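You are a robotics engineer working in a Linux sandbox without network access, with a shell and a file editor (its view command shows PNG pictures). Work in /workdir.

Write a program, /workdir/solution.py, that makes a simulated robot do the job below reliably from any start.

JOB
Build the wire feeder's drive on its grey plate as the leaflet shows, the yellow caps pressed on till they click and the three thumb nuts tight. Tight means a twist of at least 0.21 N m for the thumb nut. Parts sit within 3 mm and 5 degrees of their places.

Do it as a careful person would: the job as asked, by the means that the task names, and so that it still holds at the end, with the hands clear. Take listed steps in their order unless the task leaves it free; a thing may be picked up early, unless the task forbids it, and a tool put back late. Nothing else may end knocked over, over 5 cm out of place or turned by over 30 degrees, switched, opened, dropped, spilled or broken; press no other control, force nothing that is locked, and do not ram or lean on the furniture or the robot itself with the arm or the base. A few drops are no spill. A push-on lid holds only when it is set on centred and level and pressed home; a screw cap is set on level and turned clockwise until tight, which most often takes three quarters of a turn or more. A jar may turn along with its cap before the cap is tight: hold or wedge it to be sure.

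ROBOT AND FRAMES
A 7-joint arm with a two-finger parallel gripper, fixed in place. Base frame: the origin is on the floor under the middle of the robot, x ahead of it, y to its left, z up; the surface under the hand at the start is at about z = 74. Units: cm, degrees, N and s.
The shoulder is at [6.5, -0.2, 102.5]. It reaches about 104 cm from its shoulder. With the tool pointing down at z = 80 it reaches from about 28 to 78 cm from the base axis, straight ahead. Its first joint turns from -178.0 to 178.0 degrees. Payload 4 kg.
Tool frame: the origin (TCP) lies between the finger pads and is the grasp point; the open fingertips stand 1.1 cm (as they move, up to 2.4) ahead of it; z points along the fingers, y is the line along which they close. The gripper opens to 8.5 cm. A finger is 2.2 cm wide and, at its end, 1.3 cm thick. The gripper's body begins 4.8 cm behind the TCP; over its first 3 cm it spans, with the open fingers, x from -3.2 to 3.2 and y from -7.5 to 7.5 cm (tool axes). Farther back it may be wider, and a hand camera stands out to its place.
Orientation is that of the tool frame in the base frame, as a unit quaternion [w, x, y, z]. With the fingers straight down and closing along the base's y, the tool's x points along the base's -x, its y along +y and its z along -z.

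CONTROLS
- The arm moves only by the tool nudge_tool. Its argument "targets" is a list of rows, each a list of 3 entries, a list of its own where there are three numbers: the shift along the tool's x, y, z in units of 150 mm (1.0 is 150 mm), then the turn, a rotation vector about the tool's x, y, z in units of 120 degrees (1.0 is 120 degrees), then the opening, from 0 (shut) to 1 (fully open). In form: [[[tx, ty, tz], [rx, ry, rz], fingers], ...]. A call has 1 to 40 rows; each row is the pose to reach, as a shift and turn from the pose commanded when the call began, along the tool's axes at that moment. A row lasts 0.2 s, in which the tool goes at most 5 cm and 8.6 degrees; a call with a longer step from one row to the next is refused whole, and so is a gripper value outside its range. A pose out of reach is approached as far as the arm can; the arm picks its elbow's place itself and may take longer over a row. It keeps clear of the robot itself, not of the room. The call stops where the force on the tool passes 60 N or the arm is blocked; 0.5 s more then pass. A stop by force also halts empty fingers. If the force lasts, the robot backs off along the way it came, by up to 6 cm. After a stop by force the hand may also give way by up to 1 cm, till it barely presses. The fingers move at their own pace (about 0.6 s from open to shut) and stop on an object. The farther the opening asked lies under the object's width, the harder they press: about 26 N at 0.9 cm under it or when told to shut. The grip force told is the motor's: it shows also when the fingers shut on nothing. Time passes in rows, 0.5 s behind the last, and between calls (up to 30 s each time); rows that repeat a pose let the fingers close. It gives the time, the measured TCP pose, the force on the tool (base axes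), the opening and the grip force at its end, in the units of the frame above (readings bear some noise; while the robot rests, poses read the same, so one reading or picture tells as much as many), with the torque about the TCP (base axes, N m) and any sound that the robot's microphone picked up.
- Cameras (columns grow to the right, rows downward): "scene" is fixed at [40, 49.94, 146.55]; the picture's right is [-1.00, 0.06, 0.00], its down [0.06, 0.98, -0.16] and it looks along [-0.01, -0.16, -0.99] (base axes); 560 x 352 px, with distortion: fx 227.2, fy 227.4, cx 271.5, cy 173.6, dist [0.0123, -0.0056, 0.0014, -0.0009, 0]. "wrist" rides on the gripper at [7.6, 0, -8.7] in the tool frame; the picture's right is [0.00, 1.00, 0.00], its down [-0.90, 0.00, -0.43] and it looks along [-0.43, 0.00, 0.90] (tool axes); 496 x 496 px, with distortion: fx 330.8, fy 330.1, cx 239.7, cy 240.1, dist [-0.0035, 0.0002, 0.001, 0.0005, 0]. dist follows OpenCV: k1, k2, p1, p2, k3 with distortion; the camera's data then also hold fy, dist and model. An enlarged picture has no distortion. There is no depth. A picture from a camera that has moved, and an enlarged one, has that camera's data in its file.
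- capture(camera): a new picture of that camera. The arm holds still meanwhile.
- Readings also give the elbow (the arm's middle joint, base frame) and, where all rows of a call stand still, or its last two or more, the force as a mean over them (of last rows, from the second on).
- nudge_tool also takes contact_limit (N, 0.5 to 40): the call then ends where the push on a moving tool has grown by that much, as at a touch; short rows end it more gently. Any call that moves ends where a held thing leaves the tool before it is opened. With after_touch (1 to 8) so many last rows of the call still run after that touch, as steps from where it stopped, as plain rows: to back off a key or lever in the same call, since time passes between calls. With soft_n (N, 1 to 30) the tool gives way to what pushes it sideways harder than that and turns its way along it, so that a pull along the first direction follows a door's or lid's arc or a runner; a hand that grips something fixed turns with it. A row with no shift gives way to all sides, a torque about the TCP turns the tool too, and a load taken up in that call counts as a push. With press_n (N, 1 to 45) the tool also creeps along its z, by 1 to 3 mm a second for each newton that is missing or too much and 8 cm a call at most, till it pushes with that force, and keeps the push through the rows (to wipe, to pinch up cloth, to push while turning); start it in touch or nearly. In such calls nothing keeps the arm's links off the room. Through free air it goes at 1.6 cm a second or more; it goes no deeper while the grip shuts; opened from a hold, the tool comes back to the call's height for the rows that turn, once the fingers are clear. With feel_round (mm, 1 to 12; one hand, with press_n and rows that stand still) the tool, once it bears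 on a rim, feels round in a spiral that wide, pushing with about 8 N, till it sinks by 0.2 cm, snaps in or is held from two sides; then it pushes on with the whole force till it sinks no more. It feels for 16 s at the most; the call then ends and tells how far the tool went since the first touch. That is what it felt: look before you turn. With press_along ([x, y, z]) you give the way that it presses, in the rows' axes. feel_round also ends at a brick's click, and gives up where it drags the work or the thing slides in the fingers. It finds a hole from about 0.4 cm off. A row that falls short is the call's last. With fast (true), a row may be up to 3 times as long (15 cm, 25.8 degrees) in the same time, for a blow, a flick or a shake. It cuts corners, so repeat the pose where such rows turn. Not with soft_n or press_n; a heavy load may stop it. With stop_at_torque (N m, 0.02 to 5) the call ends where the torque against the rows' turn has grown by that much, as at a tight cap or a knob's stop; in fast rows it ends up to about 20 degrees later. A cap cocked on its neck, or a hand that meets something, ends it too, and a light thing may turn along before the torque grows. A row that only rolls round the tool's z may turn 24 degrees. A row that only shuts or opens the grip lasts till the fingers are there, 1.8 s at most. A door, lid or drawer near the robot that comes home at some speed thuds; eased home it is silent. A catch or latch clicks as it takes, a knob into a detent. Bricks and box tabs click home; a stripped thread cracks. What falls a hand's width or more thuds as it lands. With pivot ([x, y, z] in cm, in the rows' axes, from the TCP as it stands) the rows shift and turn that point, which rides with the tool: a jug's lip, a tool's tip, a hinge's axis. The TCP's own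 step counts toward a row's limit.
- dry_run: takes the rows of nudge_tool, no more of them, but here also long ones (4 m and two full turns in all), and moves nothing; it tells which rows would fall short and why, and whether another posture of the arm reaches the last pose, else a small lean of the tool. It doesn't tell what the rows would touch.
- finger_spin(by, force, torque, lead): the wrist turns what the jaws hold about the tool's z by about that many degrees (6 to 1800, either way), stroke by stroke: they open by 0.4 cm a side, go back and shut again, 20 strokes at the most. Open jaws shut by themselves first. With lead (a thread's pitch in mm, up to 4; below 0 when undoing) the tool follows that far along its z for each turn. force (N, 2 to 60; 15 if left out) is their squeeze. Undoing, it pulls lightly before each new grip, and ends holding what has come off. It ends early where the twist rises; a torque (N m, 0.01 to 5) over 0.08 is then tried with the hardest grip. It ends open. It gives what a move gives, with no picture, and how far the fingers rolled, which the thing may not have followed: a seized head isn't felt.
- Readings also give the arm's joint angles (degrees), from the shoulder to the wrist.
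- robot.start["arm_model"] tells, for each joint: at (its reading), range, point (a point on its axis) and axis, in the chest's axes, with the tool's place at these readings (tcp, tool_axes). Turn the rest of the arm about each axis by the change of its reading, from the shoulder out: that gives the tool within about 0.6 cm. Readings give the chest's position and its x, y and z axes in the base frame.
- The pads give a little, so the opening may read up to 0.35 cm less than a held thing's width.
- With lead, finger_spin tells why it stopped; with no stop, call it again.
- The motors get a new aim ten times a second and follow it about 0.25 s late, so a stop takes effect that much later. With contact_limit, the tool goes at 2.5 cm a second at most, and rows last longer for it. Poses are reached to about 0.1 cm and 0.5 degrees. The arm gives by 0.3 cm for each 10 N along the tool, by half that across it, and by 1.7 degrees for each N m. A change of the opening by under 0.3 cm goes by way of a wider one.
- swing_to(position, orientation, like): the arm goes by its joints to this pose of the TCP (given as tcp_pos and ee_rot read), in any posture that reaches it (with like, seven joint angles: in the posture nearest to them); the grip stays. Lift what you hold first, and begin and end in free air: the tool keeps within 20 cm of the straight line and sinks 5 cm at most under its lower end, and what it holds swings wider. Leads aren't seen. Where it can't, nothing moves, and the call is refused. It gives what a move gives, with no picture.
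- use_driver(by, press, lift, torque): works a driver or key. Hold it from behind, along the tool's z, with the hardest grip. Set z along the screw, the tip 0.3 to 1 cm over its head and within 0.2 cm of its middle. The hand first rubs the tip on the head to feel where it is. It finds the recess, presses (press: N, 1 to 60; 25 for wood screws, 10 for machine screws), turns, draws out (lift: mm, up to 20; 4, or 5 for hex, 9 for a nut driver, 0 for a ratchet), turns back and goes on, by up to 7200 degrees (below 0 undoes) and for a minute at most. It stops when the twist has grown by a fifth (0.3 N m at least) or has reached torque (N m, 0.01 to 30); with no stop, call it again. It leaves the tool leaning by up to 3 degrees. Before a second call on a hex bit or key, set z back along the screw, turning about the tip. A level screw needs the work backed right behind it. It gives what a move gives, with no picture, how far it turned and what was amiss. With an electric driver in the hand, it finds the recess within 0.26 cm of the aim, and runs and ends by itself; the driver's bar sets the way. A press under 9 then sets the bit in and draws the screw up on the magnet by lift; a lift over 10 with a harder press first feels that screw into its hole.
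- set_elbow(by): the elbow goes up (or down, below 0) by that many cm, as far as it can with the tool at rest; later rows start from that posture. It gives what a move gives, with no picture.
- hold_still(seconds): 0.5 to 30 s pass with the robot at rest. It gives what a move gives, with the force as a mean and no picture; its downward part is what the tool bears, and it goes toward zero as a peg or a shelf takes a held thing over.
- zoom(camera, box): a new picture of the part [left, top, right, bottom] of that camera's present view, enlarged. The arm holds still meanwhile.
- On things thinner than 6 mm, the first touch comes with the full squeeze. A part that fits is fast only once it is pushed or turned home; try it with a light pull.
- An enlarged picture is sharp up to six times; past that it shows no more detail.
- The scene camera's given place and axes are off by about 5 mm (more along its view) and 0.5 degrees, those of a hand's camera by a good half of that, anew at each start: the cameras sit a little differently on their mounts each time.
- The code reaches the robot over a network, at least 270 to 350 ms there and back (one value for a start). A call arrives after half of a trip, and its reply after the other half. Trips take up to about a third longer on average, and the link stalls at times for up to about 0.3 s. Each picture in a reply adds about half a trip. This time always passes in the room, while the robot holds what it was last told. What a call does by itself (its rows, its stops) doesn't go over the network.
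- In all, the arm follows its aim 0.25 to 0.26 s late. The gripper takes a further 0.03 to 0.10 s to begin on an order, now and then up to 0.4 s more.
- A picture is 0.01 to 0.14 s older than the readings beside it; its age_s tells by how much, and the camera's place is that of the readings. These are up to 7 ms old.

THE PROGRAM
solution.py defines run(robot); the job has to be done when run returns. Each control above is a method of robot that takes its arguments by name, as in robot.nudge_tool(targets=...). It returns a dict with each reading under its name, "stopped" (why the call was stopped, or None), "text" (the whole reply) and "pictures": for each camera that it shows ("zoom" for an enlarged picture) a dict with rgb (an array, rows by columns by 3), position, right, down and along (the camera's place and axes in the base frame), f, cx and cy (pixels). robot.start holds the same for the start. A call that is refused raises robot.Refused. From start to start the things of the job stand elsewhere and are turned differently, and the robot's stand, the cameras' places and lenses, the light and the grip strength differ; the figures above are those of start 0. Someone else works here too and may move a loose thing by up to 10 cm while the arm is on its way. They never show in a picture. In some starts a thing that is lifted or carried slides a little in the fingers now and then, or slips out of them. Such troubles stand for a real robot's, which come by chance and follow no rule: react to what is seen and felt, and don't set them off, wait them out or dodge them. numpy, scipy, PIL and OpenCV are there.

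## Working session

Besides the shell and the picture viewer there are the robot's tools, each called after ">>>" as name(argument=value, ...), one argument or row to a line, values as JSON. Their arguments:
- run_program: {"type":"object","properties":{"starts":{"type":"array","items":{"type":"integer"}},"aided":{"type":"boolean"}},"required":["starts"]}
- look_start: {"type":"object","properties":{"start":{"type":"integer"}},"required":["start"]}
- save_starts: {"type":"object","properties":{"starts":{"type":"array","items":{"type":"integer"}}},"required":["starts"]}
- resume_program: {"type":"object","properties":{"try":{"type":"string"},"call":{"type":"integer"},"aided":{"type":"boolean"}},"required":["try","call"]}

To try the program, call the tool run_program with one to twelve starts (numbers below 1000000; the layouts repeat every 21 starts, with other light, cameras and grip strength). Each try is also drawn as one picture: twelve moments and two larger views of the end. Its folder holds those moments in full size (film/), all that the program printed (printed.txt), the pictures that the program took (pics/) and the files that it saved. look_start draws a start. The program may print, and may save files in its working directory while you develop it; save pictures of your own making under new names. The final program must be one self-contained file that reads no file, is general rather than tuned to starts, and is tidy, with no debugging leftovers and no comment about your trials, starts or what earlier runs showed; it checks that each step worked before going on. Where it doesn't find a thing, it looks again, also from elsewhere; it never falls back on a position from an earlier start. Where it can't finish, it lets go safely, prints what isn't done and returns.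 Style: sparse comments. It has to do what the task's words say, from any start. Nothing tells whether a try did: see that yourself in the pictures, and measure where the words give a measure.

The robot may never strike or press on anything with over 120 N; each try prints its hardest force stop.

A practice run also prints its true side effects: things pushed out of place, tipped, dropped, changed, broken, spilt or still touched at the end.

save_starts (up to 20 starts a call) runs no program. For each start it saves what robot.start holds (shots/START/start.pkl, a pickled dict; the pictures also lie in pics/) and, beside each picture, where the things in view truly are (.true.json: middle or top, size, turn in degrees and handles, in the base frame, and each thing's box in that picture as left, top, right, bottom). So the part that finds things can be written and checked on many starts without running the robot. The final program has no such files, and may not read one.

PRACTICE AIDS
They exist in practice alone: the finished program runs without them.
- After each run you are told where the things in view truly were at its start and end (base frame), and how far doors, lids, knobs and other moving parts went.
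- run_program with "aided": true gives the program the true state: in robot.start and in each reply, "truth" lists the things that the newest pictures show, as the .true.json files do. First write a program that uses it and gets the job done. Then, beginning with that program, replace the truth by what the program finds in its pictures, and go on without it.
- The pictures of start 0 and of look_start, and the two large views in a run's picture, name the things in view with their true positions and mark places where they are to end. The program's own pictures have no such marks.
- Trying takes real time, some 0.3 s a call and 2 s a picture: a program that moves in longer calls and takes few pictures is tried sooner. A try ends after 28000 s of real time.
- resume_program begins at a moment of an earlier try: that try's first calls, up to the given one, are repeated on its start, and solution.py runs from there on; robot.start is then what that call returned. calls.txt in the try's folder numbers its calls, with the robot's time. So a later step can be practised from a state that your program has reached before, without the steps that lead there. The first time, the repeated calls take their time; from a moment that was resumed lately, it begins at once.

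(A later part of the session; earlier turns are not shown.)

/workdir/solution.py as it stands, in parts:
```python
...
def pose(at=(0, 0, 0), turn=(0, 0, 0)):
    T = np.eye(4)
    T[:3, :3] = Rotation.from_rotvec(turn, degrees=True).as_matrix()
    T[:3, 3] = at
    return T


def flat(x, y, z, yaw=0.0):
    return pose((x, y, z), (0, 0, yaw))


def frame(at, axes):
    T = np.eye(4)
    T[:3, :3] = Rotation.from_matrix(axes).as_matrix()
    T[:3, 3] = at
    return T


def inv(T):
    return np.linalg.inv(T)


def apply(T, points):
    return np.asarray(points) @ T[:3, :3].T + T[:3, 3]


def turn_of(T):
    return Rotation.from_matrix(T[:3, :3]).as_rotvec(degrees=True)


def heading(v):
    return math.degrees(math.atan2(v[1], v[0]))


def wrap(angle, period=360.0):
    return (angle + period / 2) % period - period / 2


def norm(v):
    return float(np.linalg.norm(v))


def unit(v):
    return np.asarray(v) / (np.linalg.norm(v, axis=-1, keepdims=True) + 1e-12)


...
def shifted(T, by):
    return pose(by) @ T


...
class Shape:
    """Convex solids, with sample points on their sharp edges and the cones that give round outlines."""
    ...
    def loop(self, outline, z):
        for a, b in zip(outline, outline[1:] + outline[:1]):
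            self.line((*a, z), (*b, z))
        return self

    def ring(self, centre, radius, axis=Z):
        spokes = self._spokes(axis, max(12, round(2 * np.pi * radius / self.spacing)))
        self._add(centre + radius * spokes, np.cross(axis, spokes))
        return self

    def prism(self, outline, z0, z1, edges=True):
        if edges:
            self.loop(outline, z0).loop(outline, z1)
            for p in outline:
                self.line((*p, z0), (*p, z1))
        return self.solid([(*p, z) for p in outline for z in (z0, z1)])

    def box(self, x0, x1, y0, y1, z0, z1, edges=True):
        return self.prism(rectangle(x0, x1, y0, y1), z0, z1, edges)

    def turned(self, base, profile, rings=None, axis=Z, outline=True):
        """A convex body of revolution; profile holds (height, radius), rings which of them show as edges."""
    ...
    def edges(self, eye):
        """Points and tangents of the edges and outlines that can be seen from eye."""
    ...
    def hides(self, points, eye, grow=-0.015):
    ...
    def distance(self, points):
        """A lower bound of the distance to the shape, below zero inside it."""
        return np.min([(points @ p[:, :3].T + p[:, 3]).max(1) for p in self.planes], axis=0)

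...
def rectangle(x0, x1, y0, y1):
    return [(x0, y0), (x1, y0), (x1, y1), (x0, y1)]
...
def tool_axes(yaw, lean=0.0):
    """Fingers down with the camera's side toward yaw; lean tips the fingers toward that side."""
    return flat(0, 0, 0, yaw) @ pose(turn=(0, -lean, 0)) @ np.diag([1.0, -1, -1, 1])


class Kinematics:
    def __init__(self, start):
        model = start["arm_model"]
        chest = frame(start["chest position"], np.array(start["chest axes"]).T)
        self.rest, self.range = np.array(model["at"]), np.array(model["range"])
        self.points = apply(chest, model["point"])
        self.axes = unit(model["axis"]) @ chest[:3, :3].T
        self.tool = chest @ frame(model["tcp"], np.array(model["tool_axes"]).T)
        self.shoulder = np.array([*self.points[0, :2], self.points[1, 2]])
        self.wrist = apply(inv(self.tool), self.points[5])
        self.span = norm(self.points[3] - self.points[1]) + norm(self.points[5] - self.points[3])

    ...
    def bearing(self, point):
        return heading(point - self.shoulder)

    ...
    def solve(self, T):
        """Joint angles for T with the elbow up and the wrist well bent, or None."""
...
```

View /workdir/tmp/a.png

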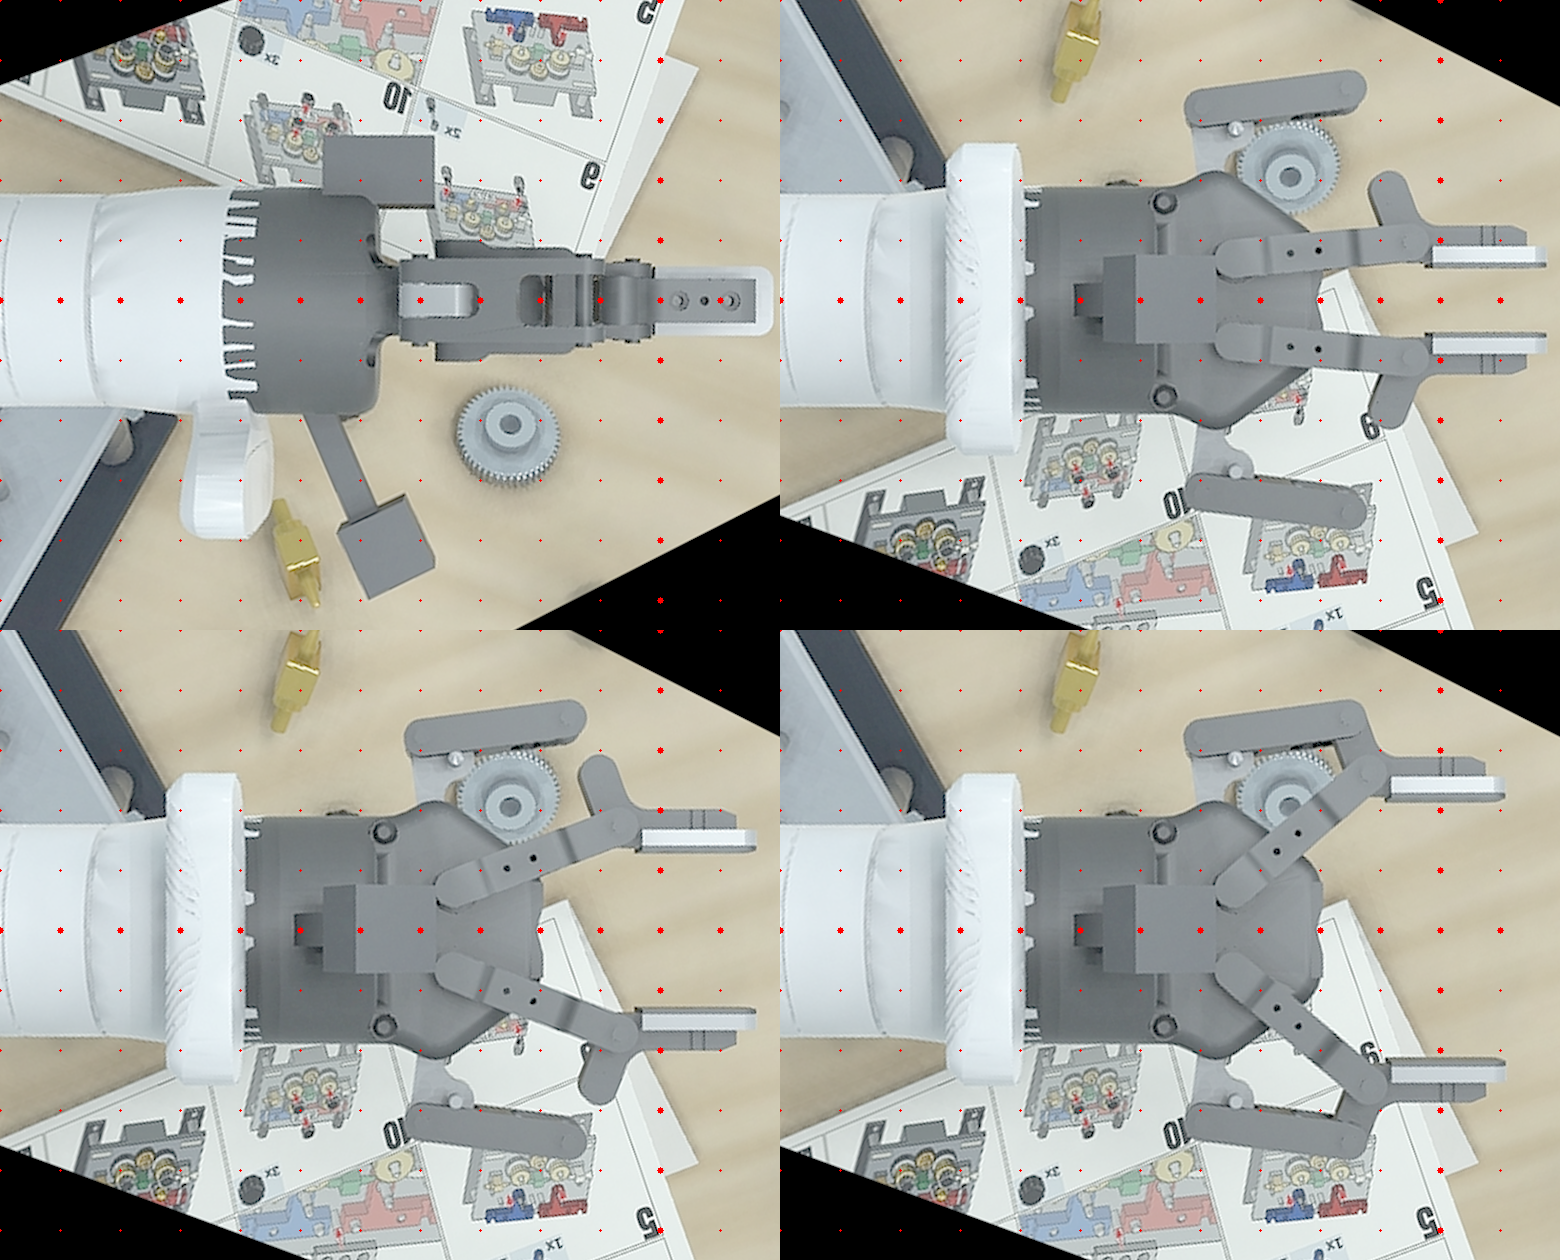

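```bash
cd /workdir
cat > src/b_models.py <<'EOF'
# ---------------------------------------------------------------- the kit

def gear_shape(disc, disc_top, hub, top, bore):
    shape = Shape().turned((0, 0, 0), [(0, disc), (disc_top, disc)], rings=[], outline=False)
    return shape.turned((0, 0, 0), [(disc_top, hub), (top, hub)]).ring(top * Z, bore)


def roll_shape(radius):
    shape = Shape().turned((0, 0, 0), [(0, radius - 0.1), (0.1, radius), (1.9, radius), (2.0, radius - 0.1)], [1, 2, 3])
    return shape.ring(2.0 * Z, 0.61).ring(1.92 * Z, 0.53)


def guide_shape(kind):
    shape = Shape().box(-0.88, 0.88, -0.78, 0.78, 0, 3.98)
    nose = [(0.88, 0.4), (1.6, 0.4), (2.6, 0.18)]
    if kind != "outlet":
        shape.turned(3 * Z, nose, [2], X)
    if kind != "inlet":
        shape.turned(3 * Z, nose, [2], -X)
    if kind == "inlet":
        shape.turned(3 * Z, [(0.88, 0.4), (1.4, 0.4)], [], -X).turned(3 * Z, [(1.4, 0.4), (2.4, 0.9)], [1], -X)
    if kind == "outlet":
        shape.turned(3 * Z, [(1.0, 0.65), (1.6, 0.65)], [], X, outline=False)
        shape.turned(3 * Z, [(1.6, 0.4), (2.75, 0.4)], [1], X)
    return shape


def arm_shape(side):
    shape = Shape()
    for x0, x1, top in ((-1.1, 6.5, 1.8), (6.5, 7.5, 0.65), (7.5, 8.2, 1.8)):
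        shape.box(*sorted((side * x0, side * x1)), -1, 1, 0, top)
    boss = [(-1.1, -1), (-1.1, -4.75), (-0.47, -5.4), (0.47, -5.4), (1.1, -4.75), (1.1, -1)]
    shape.prism([(side * 2.2 + x, y) for x, y in boss], 0, 1.8)
    axle = (side * 2.2, -4.3, 0)
    shape.turned(axle, [(1.8, 0.8), (1.97, 0.8)]).turned(axle, [(1.97, 0.5), (4.15, 0.5)])
    shape.turned(axle, [(4.15, 0.4), (4.8, 0.4), (5.0, 0.3)], [2])
    return shape.ring(1.8 * Z, 0.55).ring(np.array([side * 4.6, 0, 1.8]), 0.47)


def lever_shape():
    shape = Shape().turned((0, 0, 0), [(0, 0.89), (2.12, 0.89)]).ring(2.12 * Z, 0.44)
    shape.turned(1.1 * Z, [(0.89, 0.35), (4.8, 0.35)], [], Y).turned(1.1 * Z, [(4.8, 0.7), (5.9, 0.7)], [0], Y)
    return shape.turned(1.1 * Z, [(5.9, 0.83), (6.2, 1.12), (8.5, 1.12), (8.8, 0.83)], [0, 3], Y)


def bridge_shape():
    shape = Shape().box(-3, 3, -1, 1, 0, 1.02)
    for x, radius in ((-1.8, 0.55), (0, 0.46), (1.8, 0.55)):
        shape.ring(np.array([x, 0, 1.02]), radius)
    return shape


def plate_shape():
    """The bare plate; its frame has the middle pocket at the origin and the labels toward -y."""
    shape = Shape(0.3).box(-11.5, 11.5, -6.5, 10.7, -1, 0, edges=False)
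    for x in (-8.3, 0, 8.3):
        shape.box(x - 1.235, x + 1.235, -1.135, 1.135, 0, 1.0).loop(rectangle(x - 0.93, x + 0.93, -0.83, 0.83), 1.0)
    pins = [(0, -3.55, 0.4, 0, 2.45), (0, 6.2, 0.4, 0, 4.23)]
    for side in (-1, 1):
        shape.loop(rectangle(side * 9 - 2.01, side * 9 + 2.01, -5.655, -4.335), 0)
        shape.turned((side * 4, -2.05, 0), [(0, 0.5), (3.95, 0.5)], [])
        pins += [(side * 4, -2.05, 0.4, 3.95, 5.32), (side * 1.8, 6.2, 0.5, 0, 2.57),
                 (side * 6.4, 6.2, 0.4, 0, 1.65), (side * 8.8, 2.8, 0.4, 0, 2.4)]
    for x, y, radius, foot, top in pins:
        shape.turned((x, y, 0), [(foot, radius), (top - 0.2, radius), (top, radius - 0.1)], [2])
    return shape


SHAPES = {
    "gear": gear_shape(2.45, 1.3, 1.2, 1.98, 0.53),
    "pinion": gear_shape(1.83, 1.25, 1.0, 2.48, 0.43),
    "inlet": guide_shape("inlet"),
    "centre": guide_shape("centre"),
    "outlet": guide_shape("outlet"),
    "drive roll": roll_shape(2.0),
    "red arm": arm_shape(-1),
    "blue arm": arm_shape(1),
    "bridge": bridge_shape(),
    "pressure roll": roll_shape(1.8),
    "cap": Shape(0.15).turned((0, 0, 0), [(0, 0.95), (1.35, 0.95), (1.62, 0.72)], [0, 1]),
    "lever": lever_shape(),
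    "nut": Shape(0.15).turned((0, 0, 0), [(0.3, 1.47), (1.95, 1.47), (2.13, 1.31)], [2]),
}
PLATE = plate_shape()
PLATE_HEIGHT = 7.0
EOF
cat > src/c_vision.py <<'EOF'
# ---------------------------------------------------------------- pictures

def given_pose(data):
    return frame(data["position"], np.stack([data["right"], data["down"], data["along"]], 1))


class Picture:
    def __init__(self, data, camera, tool=None, width=None):
        self.rgb, self.camera, self.tool, self.width = data["rgb"], camera, tool, width
        self.K = np.array([[data["f"], 0, data["cx"]], [0, data["f"], data["cy"]], [0, 0, 1]])
        self.smooth = cv2.GaussianBlur(np.sqrt(self.rgb.astype(np.float32) / 255), (0, 0), 0.9)

    @property
    def eye(self):
        return self.camera[:3, 3]

    def project(self, points):
        p = apply(inv(self.camera), points) @ self.K.T
        return p[..., :2] / np.maximum(p[..., 2:], 1e-3)

    def inside(self, uv, border=4):
        return ((uv > border) & (uv < np.array(self.rgb.shape[1::-1]) - 1 - border)).all(-1)

    def locate(self, uv, z):
        """Where the rays through these pixels meet the level z."""
        rays = np.c_[uv, np.ones(len(uv))] @ (self.camera[:3, :3] @ inv(self.K)).T
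        return self.eye + rays * ((z - self.eye[2]) / np.minimum(rays[:, 2:], -1e-3))

    def from_above(self, image, T, half, density, flags=cv2.INTER_LINEAR):
        """The image redrawn on the x-y plane of T, 2 * half wide, with density pixels to the cm."""
        grid = np.array([[1 / density, 0, -half], [0, 1 / density, -half], [0, 0, 0], [0, 0, 1]])
        warp = self.K @ (inv(self.camera) @ T @ grid)[:3]
        size = (round(2 * half * density) + 1,) * 2
        return cv2.warpPerspective(image, warp, size, flags=flags | cv2.WARP_INVERSE_MAP)

    def nearest_edges(self, uv, normals, spread):
        """How far along each normal the likeliest edge lies, and how clear it is (0 to 1)."""
        reach = int(2.5 * spread + 2)
        steps = np.arange(-reach, reach + 0.1, 0.5)
        profile = 0
        for aside in (-1.5, 0, 1.5):
            at = uv[:, None] + normals[:, None] * steps[:, None] + aside * normals[:, None, ::-1] * (-1, 1)
            at = at.astype(np.float32)
            profile += cv2.remap(self.smooth, at[..., 0], at[..., 1], cv2.INTER_CUBIC, None, cv2.BORDER_REPLICATE) / 3
        slope = np.linalg.norm(profile[:, 2:] - profile[:, :-2], axis=2)
        before, here, after = slope[:, :-2], slope[:, 1:-1], slope[:, 2:]
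        merit = np.sqrt(here) * np.exp(-0.5 * (steps[2:-2] / spread) ** 2) * (here >= before) * (here > after)
        best = np.arange(len(uv)), merit.argmax(1)
        found = merit[best] > 0
        bend = np.minimum(before[best] - 2 * here[best] + after[best], -1e-9)
        offset = steps[2:-2][best[1]] + 0.25 * (before[best] - after[best]) / bend
        return offset * found, np.clip((here[best] - 0.007) / 0.025, 0, 1) * found


def edge_terms(picture, shape, T, spread, covers=()):
    """Pixel offsets of the shape's edges, their weights, and their slopes for a shift and turn in its own frame."""
    points, tangents = shape.edges(apply(inv(T), picture.eye))
    seen = picture.inside(picture.project(apply(T, points)))
    for cover, place in covers:
        seen &= ~cover.hides(apply(inv(place) @ T, points), apply(inv(place), picture.eye), 0.08)
    points, tangents = points[seen], tangents[seen]
    if len(points) < 5:
        return np.zeros(0), np.zeros(0), np.zeros((0, 6))
    local = inv(picture.camera) @ T
    p, uv = apply(local, points), picture.project(apply(T, points))
    along = picture.project(apply(T, points + 0.01 * tangents)) - uv
    usable = np.linalg.norm(along, axis=1) > 0.003 * picture.K[0, 0] / p[:, 2]
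    normals = unit(along)[:, ::-1] * (-1, 1)
    offsets, weights = picture.nearest_edges(uv, normals, spread)
    slope = np.c_[normals, -(normals * p[:, :2]).sum(1) / p[:, 2]] * picture.K[0, 0] / p[:, 2:] @ local[:3, :3]
    return offsets[usable], weights[usable], np.c_[slope, np.radians(np.cross(points, slope))][usable]


def robust_step(offsets, weights, slopes, spread, stiffness, drift):
    step = np.zeros(slopes.shape[1])
    scale = 0.5 * spread
    for _ in range(4):
        w = weights / (scale ** 2 + (offsets - slopes @ step) ** 2)
        step = np.linalg.solve(slopes.T @ (slopes * w[:, None]) + stiffness, slopes.T @ (w * offsets) - stiffness @ drift)
    return step


def fit(pictures, shape, guess, doubt, spreads=(10, 7, 5, 3, 2, 1.5, 1.5), covers=(), axes=None):
    """Moves the shape's edges onto those in the pictures; returns its pose and the share of edges that match.

    doubt is how far the guess may be off: three shifts and three turns, along axes (the base's if none).
    """
    R = guess[:3, :3] if axes is None else axes.T @ guess[:3, :3]
    mix = np.kron(np.eye(2), R) / np.array(doubt, float)[:, None]
    T = guess
    for spread in spreads:
        offsets, weights, slopes = map(np.concatenate, zip(*(edge_terms(p, shape, T, spread, covers) for p in pictures)))
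        if len(offsets) < 10:
            return T, 0.0
        moved = inv(guess) @ T
        step = robust_step(offsets, weights, slopes, spread, mix.T @ mix, np.r_[moved[:3, 3], turn_of(moved)])
        T = T @ pose(step[:3], step[3:])
    return T, float(np.mean(weights * (np.abs(offsets - slopes @ step) < 1.5)))


def find_plate(picture, around, top):
    """Matches the plate's outline, pockets and labels; returns its rough pose and the match's score."""
    density, half = 3.0, 45.0
    x, y = np.meshgrid(np.arange(-42, 43) / density, np.arange(-27, 40) / density)
    on_plate = (np.abs(x) < 11.5) & (y > -6.5) & (y < 10.7)
    marks = 1.0 * ((np.abs(np.abs(x) - 9) < 2) & (np.abs(y + 5) < 0.7))
    marks -= 1.3 * ((np.abs(wrap(x, 8.3)) < 1) & (np.abs(y) < 1))
    marks = cv2.GaussianBlur(marks.astype(np.float32), (0, 0), 1.0)[9:-9, 9:-9]
    log = np.log(cv2.GaussianBlur(picture.rgb.astype(np.float32), (0, 0), 0.8) + 6)
    channels = np.dstack([log[..., 1], np.clip(log[..., 2] - log[..., 0], -0.5, 0.5)])
    best = None, -1.0
    for yaw in range(0, 360, 4):
        T = flat(*around[:2], top, yaw)
        grey, blue = cv2.split(picture.from_above(channels, T, half, density))
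        outline = cv2.matchTemplate(blue, on_plate.astype(np.float32), cv2.TM_CCOEFF_NORMED)
        detail = cv2.matchTemplate(grey, marks, cv2.TM_CCOEFF_NORMED)[9:-9, 9:-9]
        _, score, _, (u, v) = cv2.minMaxLoc((outline + detail) / 2)
        if score > best[1]:
            best = T @ pose(((u + 42) / density - half, (v + 27) / density - half, 0)), score
    return best
EOF
cat > build.sh <<'EOF'
#!/bin/sh
# usage: build.sh [extra files...] ; concatenates src modules
cd /workdir
python3 - "$@" <<'PY'
import glob,sys
parts=[open(f).read().strip('\n') for f in sorted(glob.glob('src/[a-z]_*.py'))+sys.argv[1:]]
txt='\n\n\n'.join(parts)+'\n'
open('solution.py','w').write(txt)
open('lib.py','w').write('\n\n\n'.join(parts[:len(parts)-len(sys.argv[1:])])+'\n')
PY
EOF
chmod +x build.sh; ./build.sh; cat > tmp/t1.py <<'EOF'
import sys; sys.path.insert(0,'/workdir')
from lib import *
import pickle,json,time
np.set_printoptions(precision=1,suppress=True,linewidth=200)
allp=[];out={}
for s in range(20):
    d=pickle.load(open(f'shots/{s}/start.pkl','rb'))
    sc=d['pictures']['scene'];P=Picture(sc,given_pose(sc))
    c=P.locate([[sc['cx'],sc['cy']]],78)[0];t=time.time()
    T,score=find_plate(P,c,81)
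    w=d['pictures']['wrist'];T2,s2=find_plate(Picture(w,given_pose(w)),c,81)
    th=json.load(open(f'shots/{s}/pics/000_scene.true.json'))['things']
    q=apply(inv(T),[x['centre'] for x in th]);allp.append(q);out[s]=T
    print(s,c[:2],T[:2,3],round(heading(T[:3,1])),round(score,2),'wrist',round(s2,2),round(norm(T2[:2,3]-T[:2,3]),1),'base in plate',apply(inv(T),[6,0,0])[:2],q.min(0)[:2],q.max(0)[:2],round(time.time()-t,1))
pickle.dump(out,open('tmp/plates.pkl','wb'))
im=np.full((400,700,3),255,np.uint8)
for q in np.vstack(allp): cv2.circle(im,(int(350+q[0]*5),int(250-q[1]*5)),2,(0,0,0),-1)
cv2.rectangle(im,(350-57,250+32),(350+57,250-53),(255,0,0));cv2.imwrite('tmp/a.png',im)
EOF
python3 tmp/t1.py
```

```text
0 [39.3 38.6] [31.6 33.9] 46 0.81 wrist 0.75 0.0 base in plate [  5.1 -42.2] [-43.2 -11.6] [47.1 19.5] 1.2
1 [17.1 32.3] [36.1 37.2] 46 0.81 wrist 0.59 0.9 base in plate [  4.1 -47.6] [-48.8 -14.9] [48.7 22.3] 1.1
2 [44.4 46. ] [42.2 37.9] 46 0.74 wrist 0.74 32.8 base in plate [  0.3 -52.4] [-47.7 -13.7] [47.5 18.1] 1.1
3 [57.2 14.5] [53.5 10.7] 46 0.7 wrist 0.78 35.7 base in plate [-26.7 -40.7] [-49.8 -13. ] [43.2 16.1] 1.1
4 [48.4 36.8] [39.3 32.7] 46 0.73 wrist 0.72 1.4 base in plate [ -1.3 -46.7] [-51.  -10.2] [45.8 24.8] 1.1
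5 [54.3 61.9] [45.8 33. ] 46 0.75 wrist 0.66 55.5 base in plate [ -5.7 -51.4] [-44.4 -12.4] [43.8 28.7] 1.1
6 [36.5 49.1] [39.7 40.4] 46 0.77 wrist 0.58 1.1 base in plate [  3.9 -52.5] [-48.2 -11.1] [48.2 29.6] 1.1
7 [ 2.2 38.8] [31.9 40.7] 46 0.74 wrist 0.73 0.3 base in plate [  9.7 -47.2] [-48.6 -13.4] [52.2 30.8] 1.2
8 [ 70.9 -17. ] [46.9  0.9] -2 0.65 wrist 0.41 4.2 base in plate [  2.3 -40.8] [-47.3 -13.1] [43.  24.1] 1.2
9 [30.1 42.7] [42.  36.8] 46 0.82 wrist 0.64 0.3 base in plate [ -0.4 -51.5] [-44.2  -8.8] [46.  28.7] 1.3
10 [26.6 30.9] [56.6  1.9] 2 0.63 wrist 0.76 62.0 base in plate [  0.2 -50.6] [-41.9 -11.2] [39.  17.2] 1.4
11 [35.2 41.7] [39.3 33. ] 46 0.77 wrist 0.74 0.7 base in plate [ -1.  -46.9] [-45.4 -12.9] [49.1 16.7] 1.3
12 [31.8 32.2] [46.3 33.9] 46 0.71 wrist 0.65 0.5 base in plate [ -5.5 -52.4] [-45.6 -13.4] [43.7 22.4] 1.3
13 [28.5 42.9] [38.4 40.3] 46 0.76 wrist 0.5 30.7 base in plate [  4.7 -51.5] [-43.4  -8.9] [52.7 19.9] 1.5
14 [36.7 43.1] [36.  44.3] 46 0.82 wrist 0.7 0.7 base in plate [  9.2 -52.7] [-46.5 -11.3] [50.  18.6] 1.3
15 [73.1 41.7] [46.  11.9] -2 0.66 wrist 0.64 68.7 base in plate [ 13.3 -39.6] [-45.3 -11.7] [50.4 28.4] 1.5
16 [24.2 28.8] [35.6 37.2] 46 0.76 wrist 0.6 9.7 base in plate [  4.6 -47.3] [-48.7 -11.9] [43.1 33.7] 1.6
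17 [30.  12.8] [55.7 11. ] 2 0.62 wrist 0.88 43.7 base in plate [  9.3 -50.1] [-43.6 -11.4] [51.7 24.6] 1.4
18 [16.1 51. ] [34.7 37.1] 46 0.73 wrist 0.87 25.1 base in plate [  5.1 -46.7] [-35.9 -10.7] [49.2 24.1] 1.2
19 [31.5 43.8] [39.1 40.2] 46 0.78 wrist 0.57 0.3 base in plate [  4.1 -51.9] [-42.4 -13.9] [44.5 26.5] 1.1
```

View /workdir/tmp/a.png

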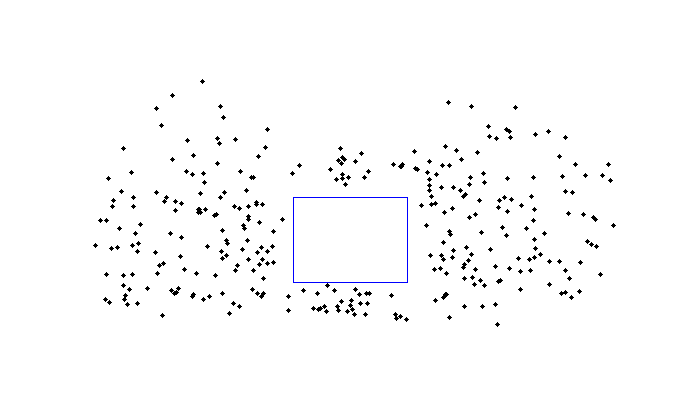

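```bash
cd /workdir
python3 - <<'EOF'
s=open('src/c_vision.py').read()
s=s.replace("""    channels = np.dstack([log[..., 1], np.clip(log[..., 2] - log[..., 0], -0.5, 0.5)])
""","""    channels = np.dstack([log[..., 1], np.clip(log[..., 2] - log[..., 0], -0.5, 0.5), np.ones_like(log[..., 0])])
""")
s=s.replace("grey, blue = cv2.split","grey, blue, shown = cv2.split")
s=s.replace("""        _, score, _, (u, v) = cv2.minMaxLoc((outline + detail) / 2)
""","""        whole = cv2.erode(shown, np.ones(x.shape), anchor=(0, 0))[:len(outline), :outline.shape[1]] > 0.99
        _, score, _, (u, v) = cv2.minMaxLoc((outline + detail) / 2 * whole)
""")
s+='''

def fit_plate_and_mount(pictures, plate):
    """Fits the plate's pose and the hand camera's error on its mount together; also returns the match."""
    cameras = [p.camera for p in pictures]
    guess, error = plate, np.eye(4)
    stiffness = np.diag(1 / np.array([1, 1, 1, 0.01, 0.01, 2, 0.15, 0.15, 0.15, 0.15, 0.15, 0.15]) ** 2)
    for spread in (12, 9, 7, 5, 4, 3, 2, 2, 1.5, 1.5, 1.2):
        terms = []
        for picture, camera in zip(pictures, cameras):
            picture.camera = camera @ error
            offsets, weights, slopes = edge_terms(picture, PLATE, plate, spread)
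            B = inv(plate) @ picture.camera
            R, lever = B[:3, :3], np.radians(np.cross(B[:3, 3], B[:3, :3].T).T)
            terms.append((offsets, weights, np.c_[slopes, -slopes @ np.block([[R, lever], [0 * R, R]])]))
        offsets, weights, slopes = map(np.concatenate, zip(*terms))
        moved = inv(guess) @ plate
        drift = np.r_[moved[:3, 3], turn_of(moved), error[:3, 3], turn_of(error)]
        step = robust_step(offsets, weights, slopes, spread, stiffness, drift)
        plate, error = plate @ pose(step[:3], step[3:6]), error @ pose(step[6:9], step[9:])
    return plate, error, float(np.mean(weights * (np.abs(offsets - slopes @ step) < 1.5)))
'''
open('src/c_vision.py','w').write(s)
EOF
cat > src/e_arm.py <<'EOF'
# ---------------------------------------------------------------- the arm

MOUNT = frame((7.63, 0, -8.66), np.array([[0, 1, 0], [-0.9027, 0, -0.4303], [-0.4303, 0, 0.9027]]).T)
FULL_OPENING = 8.5


def view_from(target, distance, yaw, lean):
    """The tool's pose at which the hand camera looks at target from that distance."""
    camera = tool_axes(yaw, lean) @ pose(turn=turn_of(MOUNT))
    return shifted(camera, target - distance * camera[:3, 2]) @ inv(MOUNT)


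class Arm:
    def __init__(self, robot):
        self.robot, self.kin = robot, Kinematics(robot.start)
        self.lens = robot.start["pictures"]["wrist"]
        self.read(robot.start)
        self.aim, self.opening = self.tool, FULL_OPENING
        self.bias, self.mount_error = np.zeros(6), np.eye(4)

    def read(self, reply):
        w, x, y, z = reply["ee_rot"]
        self.tool = frame(reply["tcp_pos"], Rotation.from_quat([x, y, z, w]).as_matrix())
        self.joints, self.width = np.array(reply["joint angles"]), reply["width"]
        return reply

    def settle(self, reply, goal):
        self.read(reply)
        arrived = not reply["stopped"] and norm((self.tool - goal)[:3, 3]) < 0.4
        self.aim = goal if arrived and norm(turn_of(inv(goal) @ self.tool)) < 1.5 else self.tool
        return reply

    def row(self, T):
        step = inv(self.aim) @ T
        return [(step[:3, 3] / 15).tolist(), (turn_of(step) / 120).tolist(), min(1.0, self.opening / FULL_OPENING)]

    def move(self, *goals, opening=None, pace=4.0, rest=0, **options):
        """Straight lines through the goals; pace is the length of a row in cm."""
        if opening is not None:
            self.opening = opening
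        rows, at = [], self.aim
        for goal in goals:
            step = inv(at) @ goal
            n = max(1, math.ceil(norm(step[:3, 3]) / pace), math.ceil(norm(turn_of(step)) / 8))
            rows += [self.row(at @ pose(step[:3, 3] * k / n, turn_of(step) * k / n)) for k in range(1, n + 1)]
            at = goal
        return self.settle(self.robot.nudge_tool(targets=rows + rows[-1:] * rest, **options), at)

    def grip(self, opening):
        return self.move(self.aim, opening=opening, rest=1)

    def swing(self, T, joints):
        x, y, z, w = Rotation.from_matrix(T[:3, :3]).as_quat().tolist()
        reply = self.robot.swing_to(position=T[:3, 3].tolist(), orientation=[w, x, y, z], like=joints.tolist())
        return self.settle(reply, T)

    def unbiased(self, data):
        camera = given_pose(data)
        return frame(camera[:3, 3] - self.bias[:3], inv(pose(turn=self.bias[3:]))[:3, :3] @ camera[:3, :3])

    def look(self, points=None):
        """An enlarged picture of the points, or of the whole view. Its camera data also refine the tool's pose."""
        size = self.lens["rgb"].shape[0]
        low, side = np.zeros(2), size
        if points is not None:
            p = apply(inv(self.tool @ MOUNT @ self.mount_error), points)
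            uv = p[:, :2] / np.maximum(p[:, 2:], 1) * self.lens["f"] + (self.lens["cx"], self.lens["cy"])
            uv = uv.clip(0, size)
            side = float(np.clip(np.ptp(uv, axis=0).max(), size / 6, size))
            low = ((uv.min(0) + uv.max(0) - side) / 2).clip(0, size - side)
        data = self.robot.zoom(camera="wrist", box=[*low.tolist(), *(low + side).tolist()])["pictures"]["zoom"]
        camera = self.unbiased(data)
        picture = Picture(data, camera @ self.mount_error, camera @ inv(MOUNT), self.width)
        picture.data, picture.read = data, self.tool
        return picture

    def calibrate(self, pictures, plate):
        """Finds the camera data's offset from the readings, then the mount's error; returns the plate and match."""
        pairs = [(given_pose(p.data), p.read @ MOUNT) for p in pictures]
        self.bias = np.mean([np.r_[(a - b)[:3, 3], turn_of(a @ inv(b))] for a, b in pairs], axis=0)
        for picture in pictures:
            picture.camera = self.unbiased(picture.data)
        plate, self.mount_error, match = fit_plate_and_mount(pictures, plate)
        return plate, match
EOF
cat > tmp/exp.py <<'EOF'
import pickle, time
def run(robot):
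    np.set_printoptions(precision=3, suppress=True, linewidth=200)
    a = Arm(robot); K = a.kin; log = []; truth = []
    zoom = robot.zoom
    class Spy:
        start = robot.start
        def __getattr__(s, n): return getattr(robot, n)
        def zoom(s, **k):
            r = robot.zoom(**k); truth[:] = r.get('truth', []); return r
    a.robot = Spy()
    def keep(tag, p): log.append(dict(tag=tag, data=p.data, camera=p.camera, tool=p.tool, read=p.read, width=p.width, truth=list(truth)))
    sc = robot.start['pictures']['scene']; P = Picture(sc, given_pose(sc))
    plate, score = find_plate(P, P.locate([[sc['cx'], sc['cy']]], 78)[0], 81)
    ahead = heading(plate[:3, 1]); pics = []
    for yaw, lean, d in [(-90, 0, 24), (0, 25, 32), (0, 0, 24), (90, 0, 24), (50, 35, 28)]:
        T = view_from(apply(plate, (0, 0.5, 0)), d, ahead + yaw, lean); q = K.solve(T)
        if q is None: print('no ik', yaw, lean); continue
        a.swing(T, q)
        pics.append(a.look(apply(plate, [(x, y, 0) for x in (-11.5, 11.5) for y in (-6.5, 8)]))); keep('plate', pics[-1])
    t = time.time()
    plate, match = a.calibrate(pics, plate)
    print(plate[:3, 3], turn_of(plate), a.bias, a.mount_error[:3, 3], turn_of(a.mount_error), match, time.time() - t)
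    seen = []
    for x, y, lean in [(-36, 14, 30), (-36, -5, 12), (0, -12, 15), (0, 12, 28), (36, -5, 12), (36, 14, 30)]:
        for back in (0, 3, 6, 9, 12, 15, 18):
            eye = apply(plate, (x, y, 39)); az = K.bearing(eye); eye[:2] -= back * unit(eye - K.shoulder)[:2]
            T = view_from(eye, 0, ahead - x * 0.3, lean + back); q = K.solve(T)
            if q is not None: break
        else:
            print('no view', x, y); continue
        a.swing(T, q); p = a.look(); keep('survey', p)
        for th in list(truth):
            c = np.array(th['centre'])
            if th['name'] != 'leaflet' and all(norm(c - s) > 1 for s in seen) and p.inside(p.project(c), 25) and p.project(c)[1] < 280:
                seen.append(c); keep('part', a.look(c + np.array([(-6.5, -6.5, 0), (6.5, 6.5, 0), (-6.5, 6.5, 0), (6.5, -6.5, 0)]) @ plate[:3, :3].T))
    print(len(seen))
    pickle.dump(dict(log=log, plate=plate), open('log.pkl', 'wb'))
EOF
./build.sh tmp/exp.py
```

```text
(no output)
```

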